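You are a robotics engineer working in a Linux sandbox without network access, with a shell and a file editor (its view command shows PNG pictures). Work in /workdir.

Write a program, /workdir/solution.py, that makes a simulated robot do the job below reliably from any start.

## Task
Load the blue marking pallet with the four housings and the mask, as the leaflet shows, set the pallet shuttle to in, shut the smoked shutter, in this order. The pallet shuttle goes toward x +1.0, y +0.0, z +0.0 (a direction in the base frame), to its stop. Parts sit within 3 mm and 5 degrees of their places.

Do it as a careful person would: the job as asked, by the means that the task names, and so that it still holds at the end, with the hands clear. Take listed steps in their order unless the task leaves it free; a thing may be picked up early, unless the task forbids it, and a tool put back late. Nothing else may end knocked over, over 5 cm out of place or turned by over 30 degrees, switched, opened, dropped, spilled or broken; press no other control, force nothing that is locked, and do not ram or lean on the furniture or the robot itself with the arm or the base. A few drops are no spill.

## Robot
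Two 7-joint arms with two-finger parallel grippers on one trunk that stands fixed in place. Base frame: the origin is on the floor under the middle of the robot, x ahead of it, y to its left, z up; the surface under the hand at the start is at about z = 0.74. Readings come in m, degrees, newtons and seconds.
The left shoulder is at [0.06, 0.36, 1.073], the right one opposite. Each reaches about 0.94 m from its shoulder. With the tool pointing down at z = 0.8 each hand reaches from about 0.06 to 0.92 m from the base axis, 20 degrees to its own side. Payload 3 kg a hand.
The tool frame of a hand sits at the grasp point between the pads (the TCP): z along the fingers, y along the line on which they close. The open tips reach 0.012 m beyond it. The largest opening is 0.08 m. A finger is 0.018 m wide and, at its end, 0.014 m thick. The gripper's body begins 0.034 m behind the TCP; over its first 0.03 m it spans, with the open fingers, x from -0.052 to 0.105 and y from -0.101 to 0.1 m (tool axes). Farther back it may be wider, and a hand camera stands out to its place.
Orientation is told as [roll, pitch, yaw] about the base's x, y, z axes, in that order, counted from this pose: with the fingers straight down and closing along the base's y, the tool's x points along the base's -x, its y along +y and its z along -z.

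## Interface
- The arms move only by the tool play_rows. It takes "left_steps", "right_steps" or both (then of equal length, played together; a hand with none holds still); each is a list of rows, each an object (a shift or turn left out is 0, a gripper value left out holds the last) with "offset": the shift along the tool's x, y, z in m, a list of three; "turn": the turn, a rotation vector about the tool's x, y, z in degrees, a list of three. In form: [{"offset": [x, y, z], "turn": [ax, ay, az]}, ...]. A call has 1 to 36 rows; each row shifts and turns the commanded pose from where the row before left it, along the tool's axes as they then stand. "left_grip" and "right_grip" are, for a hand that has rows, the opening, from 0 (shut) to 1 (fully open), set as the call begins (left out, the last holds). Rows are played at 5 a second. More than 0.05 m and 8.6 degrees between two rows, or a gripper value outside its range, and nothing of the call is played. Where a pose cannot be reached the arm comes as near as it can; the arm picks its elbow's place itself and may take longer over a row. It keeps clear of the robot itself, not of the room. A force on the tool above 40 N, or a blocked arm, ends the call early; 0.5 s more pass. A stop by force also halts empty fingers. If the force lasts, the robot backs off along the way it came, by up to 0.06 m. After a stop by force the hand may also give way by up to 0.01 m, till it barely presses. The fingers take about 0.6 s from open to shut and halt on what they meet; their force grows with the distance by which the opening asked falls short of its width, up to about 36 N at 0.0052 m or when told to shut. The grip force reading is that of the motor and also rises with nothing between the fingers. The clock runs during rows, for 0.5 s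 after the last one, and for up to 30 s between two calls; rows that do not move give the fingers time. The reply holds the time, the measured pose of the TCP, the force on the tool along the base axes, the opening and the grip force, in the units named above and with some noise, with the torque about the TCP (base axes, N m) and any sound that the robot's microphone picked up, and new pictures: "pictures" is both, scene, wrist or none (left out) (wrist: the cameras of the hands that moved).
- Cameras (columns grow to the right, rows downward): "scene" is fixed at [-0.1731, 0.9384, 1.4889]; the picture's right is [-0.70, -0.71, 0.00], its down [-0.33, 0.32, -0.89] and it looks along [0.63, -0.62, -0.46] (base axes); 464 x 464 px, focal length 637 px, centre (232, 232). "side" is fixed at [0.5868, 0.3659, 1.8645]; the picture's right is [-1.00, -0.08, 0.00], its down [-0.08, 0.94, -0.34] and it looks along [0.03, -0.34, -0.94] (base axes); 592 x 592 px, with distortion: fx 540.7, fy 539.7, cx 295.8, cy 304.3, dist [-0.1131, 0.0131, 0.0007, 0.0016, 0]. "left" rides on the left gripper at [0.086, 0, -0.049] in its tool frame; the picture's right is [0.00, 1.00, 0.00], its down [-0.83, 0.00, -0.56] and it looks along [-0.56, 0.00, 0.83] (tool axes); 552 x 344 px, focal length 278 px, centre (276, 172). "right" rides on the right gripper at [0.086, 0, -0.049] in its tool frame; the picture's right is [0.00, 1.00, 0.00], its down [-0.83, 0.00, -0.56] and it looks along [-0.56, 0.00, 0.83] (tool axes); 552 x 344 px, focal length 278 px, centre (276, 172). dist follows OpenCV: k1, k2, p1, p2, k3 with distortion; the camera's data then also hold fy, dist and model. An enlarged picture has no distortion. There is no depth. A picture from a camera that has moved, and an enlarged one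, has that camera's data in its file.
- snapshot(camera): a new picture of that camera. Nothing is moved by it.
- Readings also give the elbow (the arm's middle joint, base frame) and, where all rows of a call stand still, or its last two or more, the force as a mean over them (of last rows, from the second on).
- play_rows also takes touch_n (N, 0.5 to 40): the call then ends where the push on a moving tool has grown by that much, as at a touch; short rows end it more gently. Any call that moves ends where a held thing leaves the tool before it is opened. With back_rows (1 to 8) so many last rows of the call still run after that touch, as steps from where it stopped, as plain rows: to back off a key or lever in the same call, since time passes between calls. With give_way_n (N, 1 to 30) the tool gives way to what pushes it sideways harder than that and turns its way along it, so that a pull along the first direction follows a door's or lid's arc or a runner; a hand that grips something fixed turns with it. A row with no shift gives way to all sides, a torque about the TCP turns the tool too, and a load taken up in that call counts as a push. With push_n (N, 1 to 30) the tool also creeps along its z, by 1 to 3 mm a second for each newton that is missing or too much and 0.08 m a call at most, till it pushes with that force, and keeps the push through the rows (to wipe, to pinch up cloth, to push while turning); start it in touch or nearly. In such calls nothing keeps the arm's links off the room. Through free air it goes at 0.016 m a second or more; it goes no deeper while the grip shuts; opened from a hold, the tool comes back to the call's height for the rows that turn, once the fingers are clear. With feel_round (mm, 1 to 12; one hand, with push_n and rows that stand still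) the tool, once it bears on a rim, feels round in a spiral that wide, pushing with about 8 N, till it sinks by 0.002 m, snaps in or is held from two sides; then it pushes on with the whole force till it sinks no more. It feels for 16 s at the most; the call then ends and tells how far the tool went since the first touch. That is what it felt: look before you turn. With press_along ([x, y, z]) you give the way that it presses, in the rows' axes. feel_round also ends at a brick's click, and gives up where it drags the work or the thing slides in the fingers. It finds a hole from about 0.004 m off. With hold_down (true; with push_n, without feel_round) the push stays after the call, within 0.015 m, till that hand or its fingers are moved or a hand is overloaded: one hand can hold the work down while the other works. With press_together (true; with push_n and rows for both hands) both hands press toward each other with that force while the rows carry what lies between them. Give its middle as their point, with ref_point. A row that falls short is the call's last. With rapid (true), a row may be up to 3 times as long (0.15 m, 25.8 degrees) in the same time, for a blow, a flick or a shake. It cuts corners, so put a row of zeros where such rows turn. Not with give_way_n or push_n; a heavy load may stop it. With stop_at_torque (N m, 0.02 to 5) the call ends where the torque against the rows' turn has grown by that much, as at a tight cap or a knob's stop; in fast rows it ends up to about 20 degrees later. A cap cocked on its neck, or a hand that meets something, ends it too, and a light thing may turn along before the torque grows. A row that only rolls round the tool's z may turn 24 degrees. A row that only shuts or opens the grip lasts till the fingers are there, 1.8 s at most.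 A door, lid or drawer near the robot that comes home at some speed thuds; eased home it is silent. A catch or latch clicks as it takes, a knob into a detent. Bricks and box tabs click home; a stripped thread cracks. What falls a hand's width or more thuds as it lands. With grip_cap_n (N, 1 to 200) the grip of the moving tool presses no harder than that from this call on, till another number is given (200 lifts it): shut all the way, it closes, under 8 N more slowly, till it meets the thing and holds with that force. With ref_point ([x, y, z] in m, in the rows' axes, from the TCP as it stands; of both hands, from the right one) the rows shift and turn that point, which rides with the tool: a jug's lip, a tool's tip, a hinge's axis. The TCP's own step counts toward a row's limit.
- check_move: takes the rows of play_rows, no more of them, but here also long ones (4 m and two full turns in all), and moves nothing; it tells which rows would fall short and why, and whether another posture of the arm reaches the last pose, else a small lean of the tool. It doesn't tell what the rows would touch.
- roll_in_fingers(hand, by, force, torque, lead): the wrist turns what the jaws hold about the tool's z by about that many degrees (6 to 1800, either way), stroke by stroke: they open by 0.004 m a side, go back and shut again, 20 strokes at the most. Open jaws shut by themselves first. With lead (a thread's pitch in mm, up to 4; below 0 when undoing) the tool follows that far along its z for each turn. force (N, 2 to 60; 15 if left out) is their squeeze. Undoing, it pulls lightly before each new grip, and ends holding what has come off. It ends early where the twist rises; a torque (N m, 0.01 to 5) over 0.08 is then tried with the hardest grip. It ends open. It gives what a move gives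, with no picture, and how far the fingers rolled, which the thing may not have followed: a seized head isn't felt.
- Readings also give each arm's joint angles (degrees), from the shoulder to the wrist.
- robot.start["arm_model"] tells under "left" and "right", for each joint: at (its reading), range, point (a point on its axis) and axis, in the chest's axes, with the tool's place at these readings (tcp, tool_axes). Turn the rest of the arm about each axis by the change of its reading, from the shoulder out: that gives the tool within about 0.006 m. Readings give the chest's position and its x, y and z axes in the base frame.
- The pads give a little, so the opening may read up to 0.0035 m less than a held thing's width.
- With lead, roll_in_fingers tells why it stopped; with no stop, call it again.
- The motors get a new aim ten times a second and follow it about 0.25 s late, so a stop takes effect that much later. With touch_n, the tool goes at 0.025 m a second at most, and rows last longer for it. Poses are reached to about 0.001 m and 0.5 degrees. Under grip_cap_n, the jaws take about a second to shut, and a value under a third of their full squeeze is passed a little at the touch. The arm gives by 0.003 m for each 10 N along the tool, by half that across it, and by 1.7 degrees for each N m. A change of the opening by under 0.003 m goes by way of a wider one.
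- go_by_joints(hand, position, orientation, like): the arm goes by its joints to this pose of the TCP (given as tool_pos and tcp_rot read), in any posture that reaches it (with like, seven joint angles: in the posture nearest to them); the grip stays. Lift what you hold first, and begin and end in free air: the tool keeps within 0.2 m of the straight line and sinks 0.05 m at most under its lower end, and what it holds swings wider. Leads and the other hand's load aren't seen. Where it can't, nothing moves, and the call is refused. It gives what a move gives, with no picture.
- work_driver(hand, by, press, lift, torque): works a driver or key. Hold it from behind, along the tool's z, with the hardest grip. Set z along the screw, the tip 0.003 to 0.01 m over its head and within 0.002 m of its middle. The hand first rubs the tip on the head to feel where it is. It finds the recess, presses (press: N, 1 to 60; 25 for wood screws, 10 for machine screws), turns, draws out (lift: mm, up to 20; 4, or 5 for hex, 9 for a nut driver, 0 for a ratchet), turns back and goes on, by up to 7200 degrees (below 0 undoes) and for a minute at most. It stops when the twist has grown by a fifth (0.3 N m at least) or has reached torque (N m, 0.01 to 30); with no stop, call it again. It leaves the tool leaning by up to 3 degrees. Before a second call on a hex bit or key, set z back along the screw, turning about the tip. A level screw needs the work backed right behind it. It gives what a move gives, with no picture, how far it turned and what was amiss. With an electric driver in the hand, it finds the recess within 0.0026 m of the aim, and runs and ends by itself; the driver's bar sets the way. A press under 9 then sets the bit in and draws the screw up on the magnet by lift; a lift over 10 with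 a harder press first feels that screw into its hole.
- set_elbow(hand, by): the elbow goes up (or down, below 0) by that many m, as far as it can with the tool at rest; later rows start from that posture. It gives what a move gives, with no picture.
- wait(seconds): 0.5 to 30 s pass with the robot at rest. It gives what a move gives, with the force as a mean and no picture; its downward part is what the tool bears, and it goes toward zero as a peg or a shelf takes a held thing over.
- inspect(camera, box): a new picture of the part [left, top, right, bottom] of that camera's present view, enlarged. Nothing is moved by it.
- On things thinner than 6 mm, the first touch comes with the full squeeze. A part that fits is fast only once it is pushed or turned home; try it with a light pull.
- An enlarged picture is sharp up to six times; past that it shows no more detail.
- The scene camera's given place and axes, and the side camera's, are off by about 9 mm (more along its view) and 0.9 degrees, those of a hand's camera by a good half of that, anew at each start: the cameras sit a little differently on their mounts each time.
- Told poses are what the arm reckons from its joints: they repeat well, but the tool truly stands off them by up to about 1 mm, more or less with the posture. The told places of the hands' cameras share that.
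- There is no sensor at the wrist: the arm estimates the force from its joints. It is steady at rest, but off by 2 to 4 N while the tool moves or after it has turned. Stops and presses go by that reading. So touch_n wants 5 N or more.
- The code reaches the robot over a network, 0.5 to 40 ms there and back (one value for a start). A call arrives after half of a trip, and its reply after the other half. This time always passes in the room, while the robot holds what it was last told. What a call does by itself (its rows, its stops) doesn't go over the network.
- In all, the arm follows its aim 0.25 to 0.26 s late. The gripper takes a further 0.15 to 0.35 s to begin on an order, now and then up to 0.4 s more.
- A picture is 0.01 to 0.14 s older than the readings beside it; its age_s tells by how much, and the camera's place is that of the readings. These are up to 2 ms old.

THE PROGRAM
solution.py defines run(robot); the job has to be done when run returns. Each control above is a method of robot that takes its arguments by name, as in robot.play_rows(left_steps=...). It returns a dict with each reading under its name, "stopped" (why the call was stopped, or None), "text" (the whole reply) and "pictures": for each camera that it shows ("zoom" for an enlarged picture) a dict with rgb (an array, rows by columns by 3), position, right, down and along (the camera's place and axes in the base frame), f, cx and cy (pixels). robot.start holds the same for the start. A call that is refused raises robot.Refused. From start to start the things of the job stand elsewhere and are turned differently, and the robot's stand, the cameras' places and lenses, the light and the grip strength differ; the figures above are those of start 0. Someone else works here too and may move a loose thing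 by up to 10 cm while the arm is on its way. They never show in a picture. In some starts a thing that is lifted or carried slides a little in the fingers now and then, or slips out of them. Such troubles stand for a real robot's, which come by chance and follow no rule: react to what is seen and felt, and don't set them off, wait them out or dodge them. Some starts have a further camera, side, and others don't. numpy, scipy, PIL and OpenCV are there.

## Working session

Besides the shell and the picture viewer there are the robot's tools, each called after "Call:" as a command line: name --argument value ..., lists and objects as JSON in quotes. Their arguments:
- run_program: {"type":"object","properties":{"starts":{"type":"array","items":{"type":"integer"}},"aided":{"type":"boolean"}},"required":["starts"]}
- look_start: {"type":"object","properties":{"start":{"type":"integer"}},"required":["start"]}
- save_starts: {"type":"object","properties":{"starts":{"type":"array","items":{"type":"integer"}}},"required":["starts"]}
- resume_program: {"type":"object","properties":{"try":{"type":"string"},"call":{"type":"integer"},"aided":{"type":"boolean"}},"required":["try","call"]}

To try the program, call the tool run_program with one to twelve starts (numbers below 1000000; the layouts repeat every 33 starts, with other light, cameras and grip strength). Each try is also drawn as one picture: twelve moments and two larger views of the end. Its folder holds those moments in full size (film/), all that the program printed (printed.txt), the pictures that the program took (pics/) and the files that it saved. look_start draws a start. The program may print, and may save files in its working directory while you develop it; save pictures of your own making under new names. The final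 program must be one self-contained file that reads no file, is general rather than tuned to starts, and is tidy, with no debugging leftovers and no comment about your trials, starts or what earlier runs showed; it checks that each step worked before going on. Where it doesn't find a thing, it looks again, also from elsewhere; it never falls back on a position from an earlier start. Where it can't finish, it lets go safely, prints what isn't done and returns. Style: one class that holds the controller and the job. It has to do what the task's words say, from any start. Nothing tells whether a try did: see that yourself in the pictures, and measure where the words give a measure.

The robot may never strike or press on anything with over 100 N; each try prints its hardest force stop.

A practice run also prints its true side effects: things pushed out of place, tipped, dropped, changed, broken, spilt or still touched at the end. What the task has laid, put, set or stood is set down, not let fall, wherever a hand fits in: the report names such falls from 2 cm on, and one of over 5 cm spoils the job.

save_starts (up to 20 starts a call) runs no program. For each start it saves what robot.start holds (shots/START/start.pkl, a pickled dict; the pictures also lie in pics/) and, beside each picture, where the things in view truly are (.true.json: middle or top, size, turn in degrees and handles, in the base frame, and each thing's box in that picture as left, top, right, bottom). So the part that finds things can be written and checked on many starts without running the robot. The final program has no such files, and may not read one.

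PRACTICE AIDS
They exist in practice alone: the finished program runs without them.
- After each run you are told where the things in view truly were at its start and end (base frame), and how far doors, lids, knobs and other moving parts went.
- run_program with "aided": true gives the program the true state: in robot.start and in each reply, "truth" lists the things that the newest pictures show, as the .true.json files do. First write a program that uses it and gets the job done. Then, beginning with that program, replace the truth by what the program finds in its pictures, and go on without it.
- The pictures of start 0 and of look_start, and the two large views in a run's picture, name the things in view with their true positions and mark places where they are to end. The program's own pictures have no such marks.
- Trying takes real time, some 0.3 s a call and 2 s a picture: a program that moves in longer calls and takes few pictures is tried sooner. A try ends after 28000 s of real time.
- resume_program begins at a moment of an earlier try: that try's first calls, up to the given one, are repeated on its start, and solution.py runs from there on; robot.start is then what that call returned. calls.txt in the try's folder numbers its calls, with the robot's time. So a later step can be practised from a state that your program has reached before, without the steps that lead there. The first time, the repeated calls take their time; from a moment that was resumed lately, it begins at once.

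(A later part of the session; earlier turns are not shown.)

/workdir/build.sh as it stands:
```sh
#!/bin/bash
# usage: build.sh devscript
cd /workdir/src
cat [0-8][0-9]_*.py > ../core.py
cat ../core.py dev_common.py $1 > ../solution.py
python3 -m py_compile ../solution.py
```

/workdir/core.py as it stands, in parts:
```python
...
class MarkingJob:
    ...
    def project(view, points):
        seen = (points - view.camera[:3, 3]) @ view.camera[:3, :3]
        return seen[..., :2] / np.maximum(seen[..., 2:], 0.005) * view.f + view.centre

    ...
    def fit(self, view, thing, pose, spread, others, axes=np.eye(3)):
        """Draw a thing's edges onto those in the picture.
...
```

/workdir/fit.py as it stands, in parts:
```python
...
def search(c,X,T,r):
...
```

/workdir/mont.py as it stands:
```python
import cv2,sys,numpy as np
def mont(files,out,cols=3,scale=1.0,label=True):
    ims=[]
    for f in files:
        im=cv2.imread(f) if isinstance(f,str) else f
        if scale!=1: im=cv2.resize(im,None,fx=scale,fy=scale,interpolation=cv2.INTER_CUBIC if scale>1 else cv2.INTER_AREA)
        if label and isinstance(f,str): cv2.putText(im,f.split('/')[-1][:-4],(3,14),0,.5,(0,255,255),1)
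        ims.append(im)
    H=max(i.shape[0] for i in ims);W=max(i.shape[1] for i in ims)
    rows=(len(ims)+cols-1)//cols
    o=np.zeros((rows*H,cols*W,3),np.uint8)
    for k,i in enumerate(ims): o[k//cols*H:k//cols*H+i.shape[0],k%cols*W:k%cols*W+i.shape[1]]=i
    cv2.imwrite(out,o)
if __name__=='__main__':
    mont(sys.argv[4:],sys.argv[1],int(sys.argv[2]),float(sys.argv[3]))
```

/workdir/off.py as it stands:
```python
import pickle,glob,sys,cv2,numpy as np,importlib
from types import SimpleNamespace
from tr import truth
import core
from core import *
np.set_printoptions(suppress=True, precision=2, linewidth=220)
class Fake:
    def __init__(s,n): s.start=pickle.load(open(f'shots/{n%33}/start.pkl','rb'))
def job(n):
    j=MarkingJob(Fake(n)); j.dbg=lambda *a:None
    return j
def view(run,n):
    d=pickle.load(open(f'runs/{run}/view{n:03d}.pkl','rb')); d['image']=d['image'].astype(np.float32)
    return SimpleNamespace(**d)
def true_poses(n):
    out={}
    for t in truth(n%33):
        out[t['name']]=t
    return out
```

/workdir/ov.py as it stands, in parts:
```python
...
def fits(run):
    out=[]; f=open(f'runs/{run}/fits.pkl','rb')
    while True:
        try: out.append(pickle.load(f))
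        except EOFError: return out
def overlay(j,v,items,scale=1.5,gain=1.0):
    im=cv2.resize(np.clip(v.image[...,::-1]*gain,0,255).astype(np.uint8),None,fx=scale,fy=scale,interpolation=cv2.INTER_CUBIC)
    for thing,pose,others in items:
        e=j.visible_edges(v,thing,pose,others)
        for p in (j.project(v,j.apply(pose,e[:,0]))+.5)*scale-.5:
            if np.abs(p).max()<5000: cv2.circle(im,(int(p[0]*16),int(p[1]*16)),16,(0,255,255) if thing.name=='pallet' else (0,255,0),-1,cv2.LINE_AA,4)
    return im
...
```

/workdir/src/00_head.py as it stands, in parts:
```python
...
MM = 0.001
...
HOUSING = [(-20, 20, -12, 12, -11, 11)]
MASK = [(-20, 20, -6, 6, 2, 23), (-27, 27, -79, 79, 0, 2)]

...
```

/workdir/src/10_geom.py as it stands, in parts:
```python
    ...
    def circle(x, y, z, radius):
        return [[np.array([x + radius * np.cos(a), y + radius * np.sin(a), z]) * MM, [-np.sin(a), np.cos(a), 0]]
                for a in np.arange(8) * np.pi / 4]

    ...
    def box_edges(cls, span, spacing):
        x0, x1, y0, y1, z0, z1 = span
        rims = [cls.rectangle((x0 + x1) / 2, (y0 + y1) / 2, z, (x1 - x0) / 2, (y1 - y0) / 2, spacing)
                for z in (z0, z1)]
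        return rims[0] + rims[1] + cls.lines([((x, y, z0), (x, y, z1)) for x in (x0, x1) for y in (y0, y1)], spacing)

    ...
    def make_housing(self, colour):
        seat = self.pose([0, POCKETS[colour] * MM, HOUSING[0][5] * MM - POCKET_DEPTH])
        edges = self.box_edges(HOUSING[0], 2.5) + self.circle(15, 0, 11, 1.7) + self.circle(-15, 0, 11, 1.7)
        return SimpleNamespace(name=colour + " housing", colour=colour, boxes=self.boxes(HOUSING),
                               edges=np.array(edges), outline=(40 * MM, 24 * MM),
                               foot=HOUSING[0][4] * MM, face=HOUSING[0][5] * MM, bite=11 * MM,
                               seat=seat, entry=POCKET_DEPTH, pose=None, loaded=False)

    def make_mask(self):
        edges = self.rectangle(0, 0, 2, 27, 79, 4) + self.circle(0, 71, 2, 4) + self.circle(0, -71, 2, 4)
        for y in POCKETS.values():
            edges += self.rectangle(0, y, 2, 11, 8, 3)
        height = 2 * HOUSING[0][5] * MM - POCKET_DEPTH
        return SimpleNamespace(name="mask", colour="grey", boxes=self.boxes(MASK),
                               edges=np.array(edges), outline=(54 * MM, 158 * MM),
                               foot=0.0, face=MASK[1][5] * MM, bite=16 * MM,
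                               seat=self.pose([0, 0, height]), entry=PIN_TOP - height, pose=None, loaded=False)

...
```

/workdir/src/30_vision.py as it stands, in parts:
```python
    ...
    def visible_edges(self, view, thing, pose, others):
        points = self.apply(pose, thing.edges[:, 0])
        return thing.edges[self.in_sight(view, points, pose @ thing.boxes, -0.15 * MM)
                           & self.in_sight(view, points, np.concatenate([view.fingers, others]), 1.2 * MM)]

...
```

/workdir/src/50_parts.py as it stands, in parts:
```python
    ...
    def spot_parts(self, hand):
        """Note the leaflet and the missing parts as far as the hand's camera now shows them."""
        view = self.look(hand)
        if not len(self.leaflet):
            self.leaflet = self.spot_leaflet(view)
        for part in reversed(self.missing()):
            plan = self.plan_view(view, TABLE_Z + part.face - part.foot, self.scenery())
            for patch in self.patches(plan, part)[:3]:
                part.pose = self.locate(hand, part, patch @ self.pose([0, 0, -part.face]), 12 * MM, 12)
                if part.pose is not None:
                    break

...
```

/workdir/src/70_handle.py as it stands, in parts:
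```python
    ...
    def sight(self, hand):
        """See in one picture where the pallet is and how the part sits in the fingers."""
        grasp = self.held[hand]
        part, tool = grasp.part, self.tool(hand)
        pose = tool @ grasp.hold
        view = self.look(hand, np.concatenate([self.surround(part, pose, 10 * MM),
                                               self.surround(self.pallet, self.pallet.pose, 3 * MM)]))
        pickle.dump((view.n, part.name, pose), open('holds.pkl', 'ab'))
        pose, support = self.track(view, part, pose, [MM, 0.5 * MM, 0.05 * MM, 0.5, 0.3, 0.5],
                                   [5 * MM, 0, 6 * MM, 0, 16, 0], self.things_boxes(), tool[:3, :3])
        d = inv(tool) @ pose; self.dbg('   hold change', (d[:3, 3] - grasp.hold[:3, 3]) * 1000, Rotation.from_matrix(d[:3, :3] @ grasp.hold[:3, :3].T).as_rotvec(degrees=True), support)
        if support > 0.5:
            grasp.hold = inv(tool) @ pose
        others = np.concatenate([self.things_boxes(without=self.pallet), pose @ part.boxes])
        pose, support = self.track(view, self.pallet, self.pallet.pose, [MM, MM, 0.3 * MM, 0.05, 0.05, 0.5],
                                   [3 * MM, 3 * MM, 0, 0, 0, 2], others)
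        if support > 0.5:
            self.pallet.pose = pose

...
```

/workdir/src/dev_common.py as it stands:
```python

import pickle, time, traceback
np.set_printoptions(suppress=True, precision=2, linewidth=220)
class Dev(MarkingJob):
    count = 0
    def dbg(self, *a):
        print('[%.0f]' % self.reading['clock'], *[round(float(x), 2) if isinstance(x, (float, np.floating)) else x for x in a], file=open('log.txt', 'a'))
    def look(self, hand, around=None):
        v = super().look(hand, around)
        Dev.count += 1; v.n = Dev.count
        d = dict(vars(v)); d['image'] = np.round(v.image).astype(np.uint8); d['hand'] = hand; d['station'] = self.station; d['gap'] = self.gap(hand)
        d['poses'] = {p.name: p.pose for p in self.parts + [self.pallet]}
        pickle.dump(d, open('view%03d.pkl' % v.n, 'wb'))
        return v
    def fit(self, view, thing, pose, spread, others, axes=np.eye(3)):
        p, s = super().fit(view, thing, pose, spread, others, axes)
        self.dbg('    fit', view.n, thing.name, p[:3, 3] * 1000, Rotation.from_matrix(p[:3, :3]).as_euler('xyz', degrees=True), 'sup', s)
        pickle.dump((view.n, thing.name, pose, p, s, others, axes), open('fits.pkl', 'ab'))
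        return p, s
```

Call:
run_program --starts '[21,23,3]'

```text
start 21: the program ran to its end; ended at 129 s after 92 calls; force stops 0; side effects: none; picture: runs/011_start21/film.png
truly, at the start (base frame, m): sensor housing middle [0.58, 0.17, 0.751], turned -141.0 degrees; sensor housing middle [0.522, -0.273, 0.751], turned -88.0 degrees; sensor housing middle [0.495, 0.265, 0.751], turned -4.0 degrees; sensor housing middle [0.652, -0.201, 0.751], turned 34.0 degrees; marking mask middle [0.791, 0.259, 0.751], turned -135.0 degrees; pallet shuttle middle [0.523, -0.01, 0.763], slid to 0.0 (shut 0.0, open 0.195); smoked shutter middle [0.668, -0.01, 0.894], slid to 0.0846 (shut 0.0, open 0.085); marking pallet middle [0.535, -0.01, 0.785], turned -90.0 degrees
truly, at the end (base frame, m): sensor housing middle [0.534, 0.039, 0.782], turned -90.0 degrees; sensor housing middle [0.522, -0.273, 0.751], turned -88.0 degrees; sensor housing middle [0.495, 0.265, 0.751], turned -4.0 degrees; sensor housing middle [0.652, -0.201, 0.751], turned 34.0 degrees; marking mask middle [0.791, 0.259, 0.751], turned -135.0 degrees; pallet shuttle middle [0.523, -0.01, 0.763], slid to 0.0001 (shut 0.0, open 0.195); smoked shutter middle [0.668, -0.01, 0.894], slid to 0.0846 (shut 0.0, open 0.085); marking pallet middle [0.535, -0.009, 0.785], turned -90.0 degrees
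truly, parts that move: pallet shuttle slides from 0 (shut) to 195 (open) mm: 0 at the start, 0 to 0.1 on the way, 0.1 at the end; smoked shutter slides from 0 (shut) to 85 (open) mm: 84.6 at the start, 84.6 to 84.6 on the way, 84.6 at the end
TROUBLE no hand can bring the silver housing to its place
TROUBLE no hand can bring the silver housing to its place
TROUBLE no hand can bring the silver housing to its place
TROUBLE no hand can bring the silver housing to its place
TROUBLE no hand can bring the silver housing to its place

start 23: the program ran to its end; ended at 138 s after 88 calls; force stops 0; side effects: none; picture: runs/011_start23/film.png
truly, at the start (base frame, m): sensor housing middle [0.823, 0.396, 0.751], turned -123.0 degrees; sensor housing middle [0.827, -0.165, 0.751], turned -29.0 degrees; sensor housing middle [0.774, 0.248, 0.751], turned -142.0 degrees; sensor housing middle [0.743, -0.158, 0.751], turned -156.0 degrees; marking mask middle [0.686, 0.26, 0.751], turned 87.0 degrees; pallet shuttle middle [0.773, 0.04, 0.763], slid to 0.0 (shut 0.0, open 0.195); smoked shutter middle [0.918, 0.04, 0.894], slid to 0.0846 (shut 0.0, open 0.085); marking pallet middle [0.785, 0.04, 0.785], turned -90.0 degrees
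truly, at the end (base frame, m): sensor housing middle [0.785, 0.089, 0.782], turned 90.0 degrees; sensor housing middle [0.827, -0.165, 0.751], turned -29.0 degrees; sensor housing middle [0.774, 0.248, 0.751], turned -142.0 degrees; sensor housing middle [0.743, -0.158, 0.751], turned -156.0 degrees; marking mask middle [0.686, 0.26, 0.751], turned 87.0 degrees; pallet shuttle middle [0.773, 0.04, 0.763], slid to 0.0002 (shut 0.0, open 0.195); smoked shutter middle [0.918, 0.04, 0.894], slid to 0.0846 (shut 0.0, open 0.085); marking pallet middle [0.785, 0.041, 0.785], turned -90.0 degrees
truly, parts that move: pallet shuttle slides from 0 (shut) to 195 (open) mm: 0 at the start, 0 to 0.2 on the way, 0.2 at the end; smoked shutter slides from 0 (shut) to 85 (open) mm: 84.6 at the start, 84.6 to 84.6 on the way, 84.6 at the end
TROUBLE no hand can bring the silver housing to its place
TROUBLE no hand can bring the silver housing to its place
TROUBLE no hand can bring the silver housing to its place
TROUBLE no hand can bring the silver housing to its place
TROUBLE no hand can bring the silver housing to its place

start 3: the program ran to its end; ended at 251 s after 164 calls; force stops 0; side effects: none; picture: runs/011_start3/film.png
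truly, at the start (base frame, m): sensor housing middle [0.312, 0.155, 0.751], turned 102.0 degrees; sensor housing middle [0.496, -0.203, 0.751], turned 46.0 degrees; sensor housing middle [0.714, 0.199, 0.751], turned 162.0 degrees; sensor housing middle [0.433, -0.23, 0.751], turned 106.0 degrees; marking mask middle [0.496, 0.353, 0.751], turned 130.0 degrees; pallet shuttle middle [0.423, -0.01, 0.763], slid to 0.0 (shut 0.0, open 0.195); smoked shutter middle [0.568, -0.01, 0.894], slid to 0.0846 (shut 0.0, open 0.085); leaflet middle [0.715, -0.375, 0.873], turned -94.0 degrees; marking pallet middle [0.435, -0.01, 0.785], turned -90.0 degrees
truly, at the end (base frame, m): sensor housing middle [0.435, 0.039, 0.782], turned 90.0 degrees; sensor housing middle [0.496, -0.203, 0.751], turned 46.0 degrees; sensor housing middle [0.714, 0.199, 0.751], turned 162.0 degrees; sensor housing middle [0.433, -0.23, 0.751], turned 106.0 degrees; marking mask middle [0.496, 0.353, 0.751], turned 130.0 degrees; pallet shuttle middle [0.423, -0.01, 0.763], slid to 0.0001 (shut 0.0, open 0.195); smoked shutter middle [0.568, -0.01, 0.894], slid to 0.0846 (shut 0.0, open 0.085); marking pallet middle [0.435, -0.009, 0.785], turned -90.0 degrees
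truly, parts that move: pallet shuttle slides from 0 (shut) to 195 (open) mm: 0 at the start, 0 to 0.1 on the way, 0.1 at the end; smoked shutter slides from 0 (shut) to 85 (open) mm: 84.6 at the start, 84.6 to 84.6 on the way, 84.6 at the end
TROUBLE no hand can bring the silver housing to its place
TROUBLE no hand can bring the silver housing to its place
TROUBLE no hand can bring the silver housing to its place
TROUBLE no hand can bring the silver housing to its place
TROUBLE no hand can bring the silver housing to its place
```

```bash
cd /workdir && sed -i 's/bite=11 \* MM/bite=10.5 * MM/' src/10_geom.py && ./build.sh dev_load.py && grep -v "fit .* pallet" runs/011_start3/log.txt | head -30 | cut -c1-150;  export OMP_NUM_THREADS=1 OPENBLAS_NUM_THREADS=1; python3 t4.py | sed 's/ | /|/g' | grep "FAIL\|ASIDE\|NOROU\|t32\|t-32"
```

```text
[28] calib right [-1.61  2.94  3.42] [ 0.    0.18 -0.07] [434.66  -9.52 780.04] 0.14 0.15
[31]     fit 6 gold housing [ 432.96 -229.17  751.  ] [-0.   -0.   16.34] sup 0.82
[31]     fit 7 black housing [ 915.32 -120.99  750.99] [-0.   0.  94.4] sup 0.18
[31]     fit 8 silver housing [ 495.86 -201.49  750.99] [  0.     0.   135.69] sup 0.77
[31]     fit 9 red housing [310.35 156.54 751.01] [-0.   -0.   12.06] sup 0.63
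[45] calib left [-0.23  3.65  2.97] [-0.01 -0.37  0.24] [435.3   -9.71 779.25] -0.03 0.52
[48]     fit 14 mask [495.77 353.69 740.04] [-0.   -0.   39.46] sup 0.92
[48]     fit 15 black housing [702.27 193.92 751.01] [ -0.    -0.   163.73] sup 0.24
[73]     fit 20 black housing [712.98 199.64 750.98] [ 0.   -0.   72.36] sup 0.69
[73] plan red housing left [310.35 156.54 763.01 -77.94  -0.  ] [435.33  38.29 793.25 -90.03  -0.  ] 0.01
[79]     fit 21 red housing [311.26 155.92 750.94] [-0.   -0.   13.47] sup 0.64
[86] picked 39.3
[89]     fit 22 red housing [435.46  38.16 821.04] [ 0.15 -0.15 -0.24] sup 0.48
[89]     fit 22 red housing [435.24  35.33 818.82] [ 0.67 -0.18 -0.26] sup 0.86
[89]    hold change [-2.48  0.03  2.21] [-0.08  0.47  0.06] 0.86
[98]    lower [ 0.43 -0.92 -1.55] [0.8, -0.9, 1.7] True
[104] TROUBLE no hand can bring the silver housing to its place
[110]     fit 25 gold housing [ 432.37 -229.54  751.  ] [-0.   -0.   16.41] sup 0.82
[110]     fit 26 black housing [903.13 -97.14 751.  ] [  0.     0.   102.13] sup 0.25
[110]     fit 27 silver housing [ 495.04 -202.51  750.99] [  0.     0.   135.67] sup 0.74
[116]     fit 29 mask [495.4  353.48 740.04] [-0.   -0.   39.44] sup 0.93
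[116]     fit 30 black housing [701.37 194.39 751.01] [  0.    -0.   -15.06] sup 0.21
[123]     fit 32 black housing [699.21 171.08 751.01] [-0.   -0.   23.41] sup 0.19
[141]     fit 36 black housing [712.93 199.87 750.99] [ 0.   -0.   72.39] sup 0.7
[141] TROUBLE no hand can bring the silver housing to its place
[147]     fit 38 mask [1010.15  -80.03  740.  ] [ 0.    0.   98.54] sup 0.13
[147]     fit 39 gold housing [ 432.45 -229.96  751.  ] [-0.  -0.  16.4] sup 0.81
[147]     fit 40 black housing [904.69 -97.05 750.99] [  0.    -0.   101.92] sup 0.22
[147]     fit 41 silver housing [ 495.13 -202.61  750.99] [  0.     0.   135.71] sup 0.77
[153]     fit 43 mask [496.59 353.38 740.07] [-0.   -0.   39.41] sup 0.91
3 0.43 red l(y-78>-90 t10 m15,12)|sil r(y46>90 t-0 m16,11)|bla l(y72>-180 t32 m12,10 ASIDE) NOROUTE3 l(y-90>-90 t-0 m13,11)|gol r(y106>90 t-10 m15,12)|gre l(y40>-0 t-0 m16,16) 3s
8 0.73 red l(y-28>-90 t-10 m15,12)|sil l(y-83>-90 t-0 m16,11)|bla l(y-153>-90 t-0 m16,11)|gol r(y26>90 t-10 m15,12)|gre l(y-121>-180 t32 m11,12) 2s
16 0.43 red l(y-72>-0 t-20 m14,8 ASIDE) l(y-90>-90 t-10 m15,12)|sil r(y101>90 t-0 m16,11)|bla l(y-73>-90 t-0 m16,11)|gol r(y179>90 t-10 m15,12)|gre l(y-69>-0 t-0 m16,16) 4s
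19 0.43 red l(y-48>-90 t10 m15,12)|sil r(y137>90 t-0 m16,11)|bla l(y-19>-90 t20 m14,11)|gol r(y65>0 t-20 m14,6 ASIDE) r(y90>90 t10 m13,12)|gre l(y22>-0 t-0 m16,16) 4s
20 0.64 red l(y-100>-90 t-10 m11,12)|sil r(y32>90 t-0 m15,11)|bla l(y-74>-90 t-0 m16,11)|gol r(y89>90 t-10 m15,12)|gre l(y-181>-90 t32 m11,7) 4s
21 0.54 red l(y-141>-90 t20 m9,11)|sil r(y92>90 t-0 m16,11)|bla l(y-4>-90 t-0 m16,11)|gol FAIL|gre l(y-45>0 t-0 m16,16) 3s
22 0.69 red l(y-20>-90 t-10 m15,12)|sil r(y3>90 t-0 m16,11)|bla l(y-115>-90 t-0 m16,11)|gol l(y-169>-90 t32 m6,5)|gre l(y-88>-0 t-0 m16,16) 3s
23 0.79 red l(y57>-90 t-10 m15,11)|sil r(y151>90 t10 m13,10 ASIDE) l(y-90>-90 t-20 m14,10)|bla l(y-52>-90 t-10 m15,15 ASIDE) r(y-0>90 t-20 m6,5)|gol r(y24>90 t-20 m14,7)|gre l(y-3>0 t-10 m15,14) 3s
27 0.58 red l(y-15>-90 t-10 m15,12)|sil r(y174>180 t20 m8,6 ASIDE) l(y-90>-90 t-0 m13,11)|bla l(y-22>-90 t-0 m16,11)|gol r(y59>90 t-10 m15,12)|gre l(y-119>0 t-10 m15,15) 3s
28 0.64 red l(y-5>-90 t-10 m15,12)|sil r(y150>90 t-0 m16,11)|bla l(y-152>-180 t32 m5,10 ASIDE) l(y-90>-90 t-0 m13,11)|gol r(y20>90 t-10 m15,12)|gre l(y65>0 t-0 m16,16) 4s
32 0.69 red l(y-45>-90 t-10 m15,12)|sil r(y114>90 t20 m14,12 ASIDE) l(y-90>-90 t-20 m14,11)|bla l(y-159>-90 t-0 m16,11)|gol r(y115>90 t-10 m15,12)|gre l(y-6>-0 t-0 m16,16) 4s
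```

```bash
cd /workdir && cat > t6.py <<'EOF'
from ov import *
import re,os
def sights(run):
    """(view n, part name, pose, pallet pose, tool z at seat) for final sights"""
    F=fits(run); L=open(f'runs/{run}/log.txt').read().split('\n'); out=[]; cur=None
    for l in L:
        m=re.search(r'fit (\d+) pallet',l)
        if m: n=int(m.group(1))
        m=re.search(r'lower \[(.*?)\]',l)
        if m:
            d=np.array(m.group(1).split(),float)
            if out and out[-1][0]==n: out[-1][1]=d
            else: out.append([n,d])
    res=[]
    for n,d in out:
        fs=[f for f in F if f[0]==n]; P=[f for f in fs if f[1]!='pallet']; Q=[f for f in fs if f[1]=='pallet']
        if not P or d[2]>2: continue
        pick=lambda A: A[1] if A[1][4]>A[0][4]+0.1 else A[0]
        res.append((n,pick(P),pick(Q),P[0][2],d))
    return res
if __name__=='__main__':
  for run in sys.argv[1:]:
    s=int(run.split('start')[1]); j=job(s); th={t.name:t for t in j.parts}; depth=0.008 if run<'011' else 0.009
    for n,P,Q,prior,d in sights(run):
        v=view(run,n); part=th[P[1]]
        # true height of part above seat at the time of the picture
        seat_used=part.seat[2,3]+0.009-depth
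        true_h=(P[3][2,3]-Q[3][2,3]-seat_used)*1000-d[2]
        p,sp=j.fit(v,part,P[3],[3*MM,3*MM,3*MM,.5,.5,.5],P[5],P[6]); p,sp=j.fit(v,part,p,[3*MM,3*MM,3*MM,.5,.5,.5],P[5],P[6])
        q,sq=j.fit(v,j.pallet,Q[3],[3*MM,3*MM,3*MM,.05,.05,.5],Q[5]); q,sq=j.fit(v,j.pallet,q,[3*MM,3*MM,3*MM,.05,.05,.5],Q[5])
        h=(p[2,3]-q[2,3]-part.seat[2,3])*1000; hp=(prior[2,3]-v.poses['pallet'][2,3]-part.seat[2,3])*1000
        print(s,n,v.hand,part.name[:6],'img err %.2f prior err %.2f'%(h-true_h,hp-true_h),'part d',(p[:3,3]-prior[:3,3])*1000,'pallet d',(q[:3,3]-v.poses['pallet'][:3,3])*1000,'z %.1f'%(q[2,3]*1000),'%.2f %.2f'%(sp,sq))
EOF
python3 t6.py 010_start5 010_start7 011_start21 011_start23 011_start3
```

```text
5 16 left red ho img err 0.07 prior err 0.07 part d [-0.26 -0.03 -0.13] pallet d [ 0.46 -0.38 -0.13] z 779.8 0.90 0.90
5 19 left silver img err -0.28 prior err -0.15 part d [-0.65 -2.44 -0.07] pallet d [-0.08  0.24  0.05] z 780.0 0.88 1.00
5 23 left black  img err 0.21 prior err -0.12 part d [-0.05 -0.15 -0.05] pallet d [-0.06 -0.37 -0.39] z 779.5 0.74 1.00
5 26 left gold h img err -0.60 prior err 0.26 part d [-0.2  -0.53 -0.86] pallet d [-0.18  0.08 -0.  ] z 779.8 0.85 0.97
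5 29 left mask img err 1.41 prior err 0.68 part d [-0.99 -0.42  0.74] pallet d [0.16 0.17 0.02] z 779.8 0.83 0.98
7 19 left red ho img err -0.06 prior err -0.29 part d [-0.11 -1.37  0.01] pallet d [-0.19 -0.32 -0.22] z 779.7 0.79 0.77
7 22 left silver img err -0.52 prior err -0.35 part d [-0.14 -1.1  -0.3 ] pallet d [ 0.2   0.35 -0.12] z 779.7 0.76 0.99
7 26 left black  img err -1.07 prior err -1.28 part d [-0.38  0.1   0.08] pallet d [-0.11 -0.06 -0.12] z 779.6 0.83 0.95
7 29 left gold h img err -0.30 prior err 0.29 part d [-0.12 -0.17 -0.88] pallet d [ 0.22  0.4  -0.29] z 779.4 0.81 0.96
7 32 left mask img err 1.48 prior err 1.01 part d [-0.59 -0.28  0.32] pallet d [-0.11  0.37 -0.16] z 779.5 0.83 0.98
21 16 left red ho img err -0.99 prior err -0.25 part d [-0.12 -0.16 -0.82] pallet d [-0.41  0.42 -0.08] z 779.9 0.94 1.00
23 16 left red ho img err 0.20 prior err -0.32 part d [ 0.07 -0.86  0.32] pallet d [ 0.32 -0.66 -0.2 ] z 779.6 0.85 0.77
3 22 left red ho img err -1.65 prior err 0.73 part d [ 0.05 -2.53 -2.25] pallet d [-0.25 -0.37  0.13] z 779.4 0.87 0.89
```

```bash
cd /workdir && cat > t7.py <<'EOF'
from t6 import *
ims=[]
for a in sys.argv[1:]:
    run,n=a.split(':'); n=int(n); j=job(int(run.split('start')[1])); th={t.name:t for t in j.parts}
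    P=[f for f in fits(run) if f[0]==n and f[1]!='pallet']; v=view(run,n); part=th[P[0][1]]
    for pose in (P[0][2],P[-1][3]):
        im=overlay(j,v,[(part,pose,P[0][5])],4,1.5); c=(j.project(v,pose[:3,3])*4).astype(int)
        ims.append(im[max(0,c[1]-230):c[1]+230,max(0,c[0]-400):c[0]+400].copy())
mont(ims,'v/a.png',2)
EOF
python3 t7.py 011_start3:22 010_start7:25 010_start5:19
```

```text
(no output)
```

View /workdir/v/a.png

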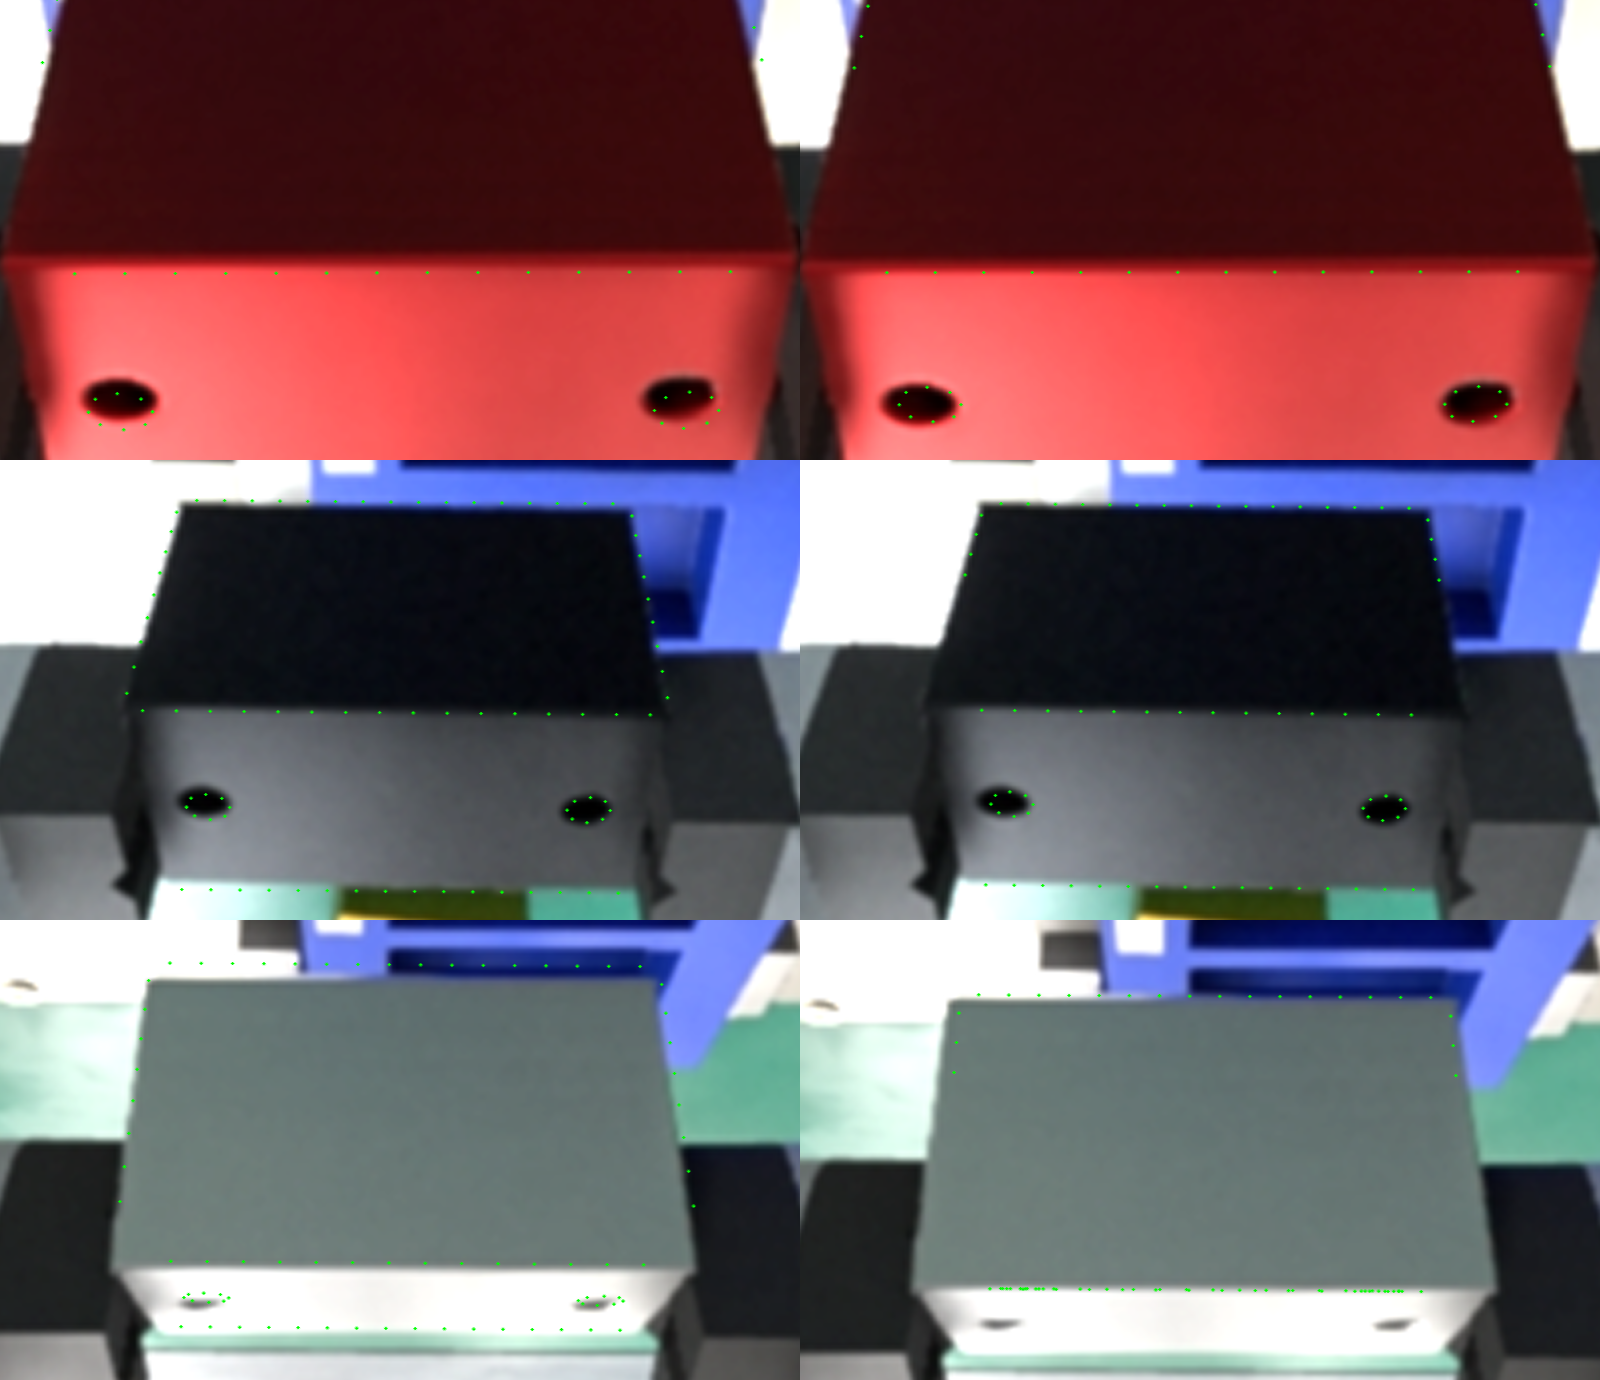

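```bash
cd /workdir && sed -i 's/pose @ thing.boxes, -0.15 \* MM)/pose @ thing.boxes, -0.5 * MM)/' src/30_vision.py && ./build.sh dev_load.py && cat > t8.py <<'EOF'
from t6 import *
D=[]
for run in '010_start5 010_start7 011_start21 011_start23 011_start3'.split():
    s=int(run.split('start')[1]); j=job(s); th={t.name:t for t in j.parts}; depth=0.008 if run<'011' else 0.009
    for n,P,Q,prior,d in sights(run):
        if P[1]=='mask': continue
        v=view(run,n); part=th[P[1]]; seat_used=part.seat[2,3]+0.009-depth
        true_h=(P[3][2,3]-Q[3][2,3]-seat_used)*1000-d[2]
        D.append((v,part,P,Q,prior,true_h))
for e in (0,.15,.25,.35,.45):
  for r in (1.7,2.1):
    errs=[];sups=[];rots=[];dy=[]
    for v,part,P,Q,prior,true_h in D:
        part.edges=np.array(j.box_edges((-20+e,20-e,-12+e,12-e,-11+e,11-e),2.5)+j.circle(15,0,11,r)+j.circle(-15,0,11,r))
        p=P[3]
        for k in range(2): p,sp=j.fit(v,part,p,[3*MM,3*MM,3*MM,.5,3,.5],P[5],P[6])
        errs.append((p[2,3]-Q[3][2,3]-part.seat[2,3])*1000-true_h); sups.append(sp); rots.append(Rotation.from_matrix(P[6].T@p[:3,:3]@prior[:3,:3].T@P[6]).as_rotvec(degrees=True)[1])
    print(e,r,np.array(errs).round(1),'%.2f %.2f sup %.2f'%(np.mean(errs),np.std(errs),np.mean(sups)),np.array(rots).round(1))
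EOF
python3 t8.py
```

```text
0 1.7 [-0.1 -0.3 -0.3 -0.6 -0.2 -0.6 -1.2 -0.5 -1.1 -0.  -1.6] -0.59 0.49 sup 0.83 [ 0.6 -0.1  1.1 -0.5  0.4  0.3 -0.1 -0.8 -0.7  0.7  0.4]
0 2.1 [-0.1 -0.3 -0.4 -0.8 -0.8 -0.6 -1.3 -0.7 -1.1  0.  -1.7] -0.70 0.49 sup 0.83 [ 0.7 -0.1  1.2 -0.6  0.1  0.4 -0.  -0.8 -0.7  0.8  0.4]
0.15 1.7 [ 0.3  0.1  0.1  0.1  0.  -0.4 -0.2  0.1  0.1  0.4 -0.8] -0.00 0.32 sup 0.89 [ 0.5 -0.2  1.  -0.7  0.2 -0.1  0.  -0.9 -0.7  0.6  0.5]
0.15 2.1 [ 0.4  0.2  0.1  0.1  0.1 -0.1 -0.2  0.1  0.1  0.4 -0.8] 0.02 0.32 sup 0.87 [ 0.5 -0.1  1.  -0.6  0.2  0.1  0.  -0.8 -0.7  0.6  0.5]
0.25 1.7 [ 0.6  0.4  0.5  0.6  0.4  0.2  0.1  0.6  0.8  0.7 -0.2] 0.44 0.28 sup 0.89 [ 0.5 -0.1  0.9 -0.7  0.2 -0.1  0.1 -0.9 -0.7  0.6  0.5]
0.25 2.1 [ 0.7  0.5  0.5  0.6  0.4  0.3  0.2  0.6  0.9  0.7 -0.3] 0.48 0.30 sup 0.89 [ 0.5 -0.   1.  -0.7  0.2 -0.   0.  -0.8 -0.7  0.6  0.5]
0.35 1.7 [1.  0.8 0.9 1.2 0.8 0.7 0.5 1.1 1.7 1.  0.3] 0.90 0.34 sup 0.87 [ 0.5 -0.   1.  -0.8  0.1 -0.1  0.1 -0.9 -0.7  0.5  0.5]
0.35 2.1 [1.  0.8 0.9 1.2 0.8 0.8 0.6 1.1 1.7 1.  0.3] 0.92 0.33 sup 0.87 [ 0.5 -0.   0.9 -0.7  0.1 -0.1  0.1 -0.8 -0.7  0.5  0.5]
0.45 1.7 [1.3 1.  1.4 1.7 1.1 1.2 1.  1.6 2.6 1.3 0.8] 1.37 0.46 sup 0.84 [ 0.4 -0.1  0.9 -0.9  0.1 -0.1  0.2 -0.9 -0.6  0.5  0.4]
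0.45 2.1 [1.3 1.  1.4 1.7 1.1 1.2 1.  1.7 2.6 1.3 0.8] 1.38 0.47 sup 0.85 [ 0.4 -0.   0.9 -0.8  0.1 -0.1  0.1 -0.8 -0.6  0.5  0.4]
```

```bash
cd /workdir && python3 - <<'EOF'
p='src/10_geom.py'; s=open(p).read()
s=s.replace("edges = self.box_edges(HOUSING[0], 2.5) + self.circle(15, 0, 11, 1.7) + self.circle(-15, 0, 11, 1.7)","bevelled = HOUSING[0] - BEVEL * np.sign(HOUSING[0])\n        edges = self.box_edges(bevelled, 2.5) + self.circle(15, 0, 11, 2) + self.circle(-15, 0, 11, 2)")
s=s.replace("outline=(40 * MM, 24 * MM),","outline=(40 * MM, 24 * MM), yaw_doubt=90,").replace("outline=(54 * MM, 158 * MM),","outline=(54 * MM, 158 * MM), yaw_doubt=8,")
open(p,'w').write(s)
p='src/00_head.py'; s=open(p).read()
s=s.replace("MASK = [","BEVEL = 0.17\nMASK = [")
open(p,'w').write(s)
p='src/50_parts.py'; s=open(p).read()
s=s.replace("12 * MM, 12)","14 * MM, part.yaw_doubt)")
open(p,'w').write(s)
p='src/70_handle.py'; s=open(p).read()
s=s.replace("[MM, 0.5 * MM, 0.05 * MM, 0.5, 0.3, 0.5]","[MM, 0.5 * MM, 0.4 * MM, 0.5, 0.5, 0.5]")
s=s.replace("        pickle.dump((view.n, part.name, pose), open('holds.pkl', 'ab'))\n","")
open(p,'w').write(s)
EOF
./build.sh dev_load.py
```

```text
(no output)
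```

Call:
run_program --starts '[21,23,3]'

```text
start 21: the program ran to its end; ended at 352 s after 265 calls; force stops 0; side effects: none; picture: runs/012_start21/film.png
truly, at the start (base frame, m): sensor housing middle [0.58, 0.17, 0.751], turned -141.0 degrees; sensor housing middle [0.522, -0.273, 0.751], turned -88.0 degrees; sensor housing middle [0.495, 0.265, 0.751], turned -4.0 degrees; sensor housing middle [0.652, -0.201, 0.751], turned 34.0 degrees; marking mask middle [0.791, 0.259, 0.751], turned -135.0 degrees; pallet shuttle middle [0.523, -0.01, 0.763], slid to 0.0 (shut 0.0, open 0.195); smoked shutter middle [0.668, -0.01, 0.894], slid to 0.0846 (shut 0.0, open 0.085); marking pallet middle [0.535, -0.01, 0.785], turned -90.0 degrees
truly, at the end (base frame, m): sensor housing middle [0.73, 0.038, 0.782], turned -90.0 degrees; sensor housing middle [0.73, 0.007, 0.782], turned -90.0 degrees; sensor housing middle [0.731, -0.027, 0.782], turned -90.0 degrees; sensor housing middle [0.73, -0.058, 0.782], turned 90.0 degrees; marking mask middle [0.731, -0.011, 0.804], turned -90.0 degrees; pallet shuttle middle [0.718, -0.01, 0.763], slid to 0.195 (shut 0.0, open 0.195); smoked shutter middle [0.668, -0.01, 0.81], slid to -0.0 (shut 0.0, open 0.085)
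truly, parts that move: pallet shuttle slides from 0 (shut) to 195 (open) mm: 0 at the start, 0 to 195 on the way, 195 at the end; smoked shutter slides from 0 (shut) to 85 (open) mm: 84.6 at the start, -0 to 84.6 on the way, -0 at the end
TROUBLE stopped in row 3 (right hand): the held thing left the tool; the commanded pose is now the measured one
TROUBLE stopped in row 2 (left hand): the held thing left the tool; the commanded pose is now the measured one

start 23: the program ran to its end; ended at 200 s after 153 calls; force stops 0; side effects: none; picture: runs/012_start23/film.png
truly, at the start (base frame, m): sensor housing middle [0.823, 0.396, 0.751], turned -123.0 degrees; sensor housing middle [0.827, -0.165, 0.751], turned -29.0 degrees; sensor housing middle [0.774, 0.248, 0.751], turned -142.0 degrees; sensor housing middle [0.743, -0.158, 0.751], turned -156.0 degrees; marking mask middle [0.686, 0.26, 0.751], turned 87.0 degrees; pallet shuttle middle [0.773, 0.04, 0.763], slid to 0.0 (shut 0.0, open 0.195); smoked shutter middle [0.918, 0.04, 0.894], slid to 0.0846 (shut 0.0, open 0.085); marking pallet middle [0.785, 0.04, 0.785], turned -90.0 degrees
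truly, at the end (base frame, m): sensor housing middle [0.785, 0.089, 0.782], turned 90.0 degrees; sensor housing middle [0.64, 0.116, 0.751], turned -90.0 degrees; sensor housing middle [0.774, 0.248, 0.751], turned -142.0 degrees; sensor housing middle [0.743, -0.158, 0.751], turned -156.0 degrees; marking mask middle [0.686, 0.26, 0.751], turned 87.0 degrees; pallet shuttle middle [0.773, 0.04, 0.763], slid to 0.0001 (shut 0.0, open 0.195); smoked shutter middle [0.918, 0.04, 0.894], slid to 0.0846 (shut 0.0, open 0.085); marking pallet middle [0.785, 0.041, 0.785], turned -90.0 degrees
truly, parts that move: pallet shuttle slides from 0 (shut) to 195 (open) mm: 0 at the start, 0 to 0.1 on the way, 0.1 at the end; smoked shutter slides from 0 (shut) to 85 (open) mm: 84.6 at the start, 84.6 to 84.6 on the way, 84.6 at the end

start 3: the program ran to its end; ended at 444 s after 346 calls; force stops 0; side effects: none; picture: runs/012_start3/film.png
truly, at the start (base frame, m): sensor housing middle [0.312, 0.155, 0.751], turned 102.0 degrees; sensor housing middle [0.496, -0.203, 0.751], turned 46.0 degrees; sensor housing middle [0.714, 0.199, 0.751], turned 162.0 degrees; sensor housing middle [0.433, -0.23, 0.751], turned 106.0 degrees; marking mask middle [0.496, 0.353, 0.751], turned 130.0 degrees; pallet shuttle middle [0.423, -0.01, 0.763], slid to 0.0 (shut 0.0, open 0.195); smoked shutter middle [0.568, -0.01, 0.894], slid to 0.0846 (shut 0.0, open 0.085); leaflet middle [0.715, -0.375, 0.873], turned -94.0 degrees; marking pallet middle [0.435, -0.01, 0.785], turned -90.0 degrees
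truly, at the end (base frame, m): sensor housing middle [0.63, 0.037, 0.782], turned 90.0 degrees; sensor housing middle [0.63, 0.006, 0.782], turned -90.0 degrees; sensor housing middle [0.63, -0.027, 0.782], turned -90.0 degrees; sensor housing middle [0.629, -0.058, 0.782], turned 90.0 degrees; marking mask middle [0.63, -0.01, 0.804], turned -90.0 degrees; pallet shuttle middle [0.618, -0.01, 0.763], slid to 0.195 (shut 0.0, open 0.195); smoked shutter middle [0.568, -0.01, 0.81], slid to -0.0 (shut 0.0, open 0.085)
truly, parts that move: pallet shuttle slides from 0 (shut) to 195 (open) mm: 0 at the start, 0 to 195 on the way, 195 at the end; smoked shutter slides from 0 (shut) to 85 (open) mm: 84.6 at the start, -0 to 84.6 on the way, -0 at the end
TROUBLE stopped in row 7 (left hand): the held thing left the tool; the commanded pose is now the measured one
TROUBLE stopped in row 2 (left hand): the held thing left the tool; the commanded pose is now the measured one
```

```bash
cd /workdir && grep -v " fit \|calib" runs/012_start21/log.txt | cut -c1-200; grep -v "fit .* pallet" runs/012_start23/log.txt | tail -22 | cut -c1-150;  grep -B3 -A1 "TROU" runs/012_start3/log.txt | cut -c1-150
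```

```text
[48] plan red housing left [ 579.81  169.2   766.03 -140.89   20.  ] [535.32  36.5  797.12 -89.88  20.  ] 0.01
[64] picked 39.3
[66]    hold change [-1.09 -0.14  2.15] [ 0.1  -2.5  -0.09] 0.97
[76]    lower [ 0.36 -0.31  0.1 ] [0.5, 0.1, 1.8] True
[81] plan silver housing left [ 521.77 -271.89  766.05  -88.01  -20.  ] [535.38   8.62 797.06 -89.85 -20.  ] 0.01
[94] picked 39.3
[99]    hold change [ 0.17 -0.23 -0.16] [-0.06 -0.05 -0.01] 0.8
[109]    lower [ 0.35 -0.24  0.05] [0.8, 0.2, 0.6] True
[113] plan black housing left [495.95 265.2  763.5   -3.44  -0.  ] [535.56 -26.87 794.53 -89.76  -0.  ] 0.01
[126] picked 39.3
[130]    hold change [-0.51 -0.12 -0.01] [-0.04  0.16  0.  ] 0.82
[140]    lower [0.45 0.46 0.4 ] [-0.2, 0.1, 0.5] True
[145] plan gold housing right [ 653.74 -203.87  766.03  123.74  -20.  ] [ 533.71 -199.79  766.03    0.    -20.  ] 0.0
[165] picked 0.0
[166] TROUBLE stopped in row 3 (right hand): the held thing left the tool; the commanded pose is now the measured one
[168] gap 0.0 [  0.65  -0.2    0.81 117.74 -19.8 ]
[176] plan gold housing right [ 648.38 -219.65  766.01   42.76  -20.  ] [535.76 -59.41 797.    90.21 -20.  ] 0.01
[189] picked 39.3
[194]    hold change [-0.3   0.29 -0.25] [0.02 0.01 0.04] 0.78
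[202]    lower [0.03 0.38 0.32] [-1.9, 0.3, 0.1] True
[206] plan mask left [793.38 256.69 759.01 -45.45  -0.  ] [535.42 180.21 759.   -90.    -0.  ] 0.0
[224] picked 11.8
[228] TROUBLE stopped in row 2 (left hand): the held thing left the tool; the commanded pose is now the measured one
[230] gap 0.0 [  0.54   0.18   0.8  -90.     0.5 ]
[240] plan mask left [542.97 181.04 759.05 -89.54   0.  ] [535.77  -8.87 811.99   0.     0.  ] 0.01
[256] picked 11.8
[260]    hold change [ 0.58 -0.11  4.42] [-0.02 -0.58 -0.04] 0.84
[270]    lower [ 0.74 -0.37  1.07] [-0.9, -1.2, -0.6] True
[274] slide shuttle left [400.42  -9.79 787.09   0.   -25.  ] [ 0.  0. 40.  0.  0.] [ 0.  0. 40.  0.  0.]
[284] gripped 22.0 [1.0, -0.4, -0.2]
[285]     5.0 [ 5.  -0.1 -0.1] [-1.9, 0.3, -0.5] False 
[286]     20.0 [20.1 -0.2 -0.2] [1.1, 2.0, 0.7] False 
[288]     35.0 [34.9  0.   0.1] [0.0, -0.5, -0.7] False 
[290]     50.0 [49.8  0.1 -0.2] [0.5, 0.6, 3.5] False 
[292]     65.0 [64.7  0.2 -0.2] [-0.8, 0.6, 3.6] False 
[293]     80.0 [79.6 -0.1 -0.3] [0.1, 1.3, 3.3] False 
[295]     95.0 [94.8  0.  -0.2] [-1.5, 1.9, 5.0] False 
[297]     110.0 [109.7   0.   -0.2] [-1.5, 2.1, 3.5] False 
[299]     125.0 [124.8   0.   -0.4] [0.5, -0.2, 2.8] False 
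[300]     140.0 [139.4   0.   -0.4] [-0.6, 1.6, 6.6] False 
[302]     155.0 [155.2   0.3  -0.2] [-1.2, 3.1, 6.2] False 
[304]     170.0 [169.5   0.1  -0.4] [-1.3, 2.3, 6.5] False 
[306]     186.0 [185.6   0.1  -0.4] [-0.3, 1.9, 5.1] False 
[307]     189.0 [188.8   0.4  -0.6] [-0.7, -0.5, 3.6] False 
[308]     192.0 [191.6   0.1  -0.5] [-0.7, 0.1, 5.4] False 
[308]     195.0 [195.   -0.1  -0.5] [-0.3, 2.6, 6.2] False : [300.0, -120.0]
chest position: [-0.0002, 0.0001, 1.0729]
chest axes: [[1.0, 0.0, 0.0001], [0.0, 1.0, -0.0001], [-0.0001, 0.0001, 1.0]]
heard: click
[309]     198.0 [195.1  -0.1  -0.5] [-6.7, 2.7, 6.3] False 
[310]     201.0 [195.1  -0.1  -0.6] [-13.6, 6.2, 7.2] False 
[317] slide shutter left [642.42  -9.79 923.09   0.   -50.  ] [ 0.  0. 40.  0.  0.] [ 0.  0. 40.  0.  0.]
[326] gripped 28.0 [-0.7, 0.1, 0.8]
[327]     5.0 [ 0.2  0.1 -4.2] [0.5, -0.3, 2.7] False 
[329]     20.0 [  0.1   0.  -20.6] [0.7, -0.3, 0.2] False 
[330]     35.0 [  0.1  -0.2 -35.1] [-0.3, -0.4, -0.4] False 
[332]     50.0 [  0.1   0.  -50.4] [-1.6, 1.7, 0.0] False 
[334]     65.0 [  0.3  -0.1 -65.1] [-1.0, 0.9, 1.1] False 
[335]     76.0 [  0.   -0.2 -76.1] [-0.4, -1.0, -0.2] False 
[336]     79.0 [  0.1   0.  -78.7] [-0.6, 0.0, 0.2] False 
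[337]     82.0 [  0.2   0.  -81.8] [-0.1, -0.1, 0.5] False 
[338]     85.0 [  0.   -0.2 -84.5] [-0.6, -0.5, 0.0] False 
[339]     88.0 [  0.   -0.2 -84.5] [-0.4, 0.2, 6.9] False 
[340]     91.0 [  0.   -0.2 -84.5] [-1.2, 1.2, 13.1] False 
[352] end 11.05
[110]    lower [-0.58 -0.06  0.1 ] [0.5, -0.5, 1.2] True
[114]     fit 19 silver housing [638.97 -35.87 751.39] [ 0.   -0.   89.47] sup 0.92
[114] plan silver housing right [639.68 -36.71 766.03  90.   -20.  ] [637.97 115.   766.03   0.   -20.  ] 0.0
[118]     fit 20 silver housing [638.77 -35.66 751.17] [ 0.   -0.   89.53] sup 0.93
[125] picked 23.1
[133]    lower [-0.68  0.2   0.37] [-1.2, -1.9, 0.2] True
[137]     fit 21 silver housing [639.5  115.21 751.18] [-0.  -0.   0.4] sup 0.87
[137] plan silver housing right [639.68 115.87 764.97  90.    10.  ] [639.68 115.87 764.97  90.    10.  ] 0.0
[144]     fit 22 silver housing [638.77 115.38 751.29] [ 0.    0.   -0.15] sup 0.95
[151] picked 39.1
[156]    lower [-0.58  0.94  0.4 ] [-0.7, 0.2, -1.2] True
[160]     fit 23 silver housing [639.16 116.08 751.3 ] [0.   0.   0.27] sup 0.94
[160] plan silver housing right [639.68 115.87 764.97  90.    10.  ] [639.68 115.87 764.97  90.    10.  ] 0.0
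[164]     fit 24 silver housing [639.14 115.97 751.29] [0.   0.   0.34] sup 0.92
[171] picked 39.1
[176]    lower [-0.18  1.02  0.1 ] [-0.7, -0.6, 1.0] True
[180]     fit 25 silver housing [639.5 116.5 751.3] [ 0.    0.   -0.12] sup 0.94
[180] plan silver housing right [639.68 115.87 764.97  90.    10.  ] [639.68 115.87 764.97  90.    10.  ] 0.0
[184]     fit 26 silver housing [639.55 116.44 751.27] [ 0.    0.   -0.19] sup 0.93
[190] picked 39.1
[195]    lower [0.42 1.49 0.38] [1.0, 0.2, -0.5] True
[200]     fit 27 silver housing [639.81 116.61 751.24] [ 0.   -0.    0.02] sup 0.92
[116] plan black housing left [714.79 200.44 766.72  72.57  32.  ] [ 287.43   65.22  766.71 -180.     32.  ] 0.0
[128]     fit 23 black housing [714.7  198.15 751.06] [-0.   -0.   72.13] sup 0.98
[135] picked 23.1
[136] TROUBLE stopped in row 7 (left hand): the held thing left the tool; the commanded pose is now the measured one
[138] gap 0.0 [ 0.59  0.2   0.81 72.06 32.  ]
--
[307] plan mask left [435.08 180.22 759.   -90.    -0.  ] [434.38  -9.69 811.61  -0.26   0.  ] 0.01
[311]     fit 43 mask [434.86 176.83 740.36] [ 0.    0.   89.71] sup 0.95
[318] picked 0.0
[319] TROUBLE stopped in row 2 (left hand): the held thing left the tool; the commanded pose is now the measured one
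[320] gap 0.0 [  0.43   0.17   0.8  -90.5   -0.2 ]
```

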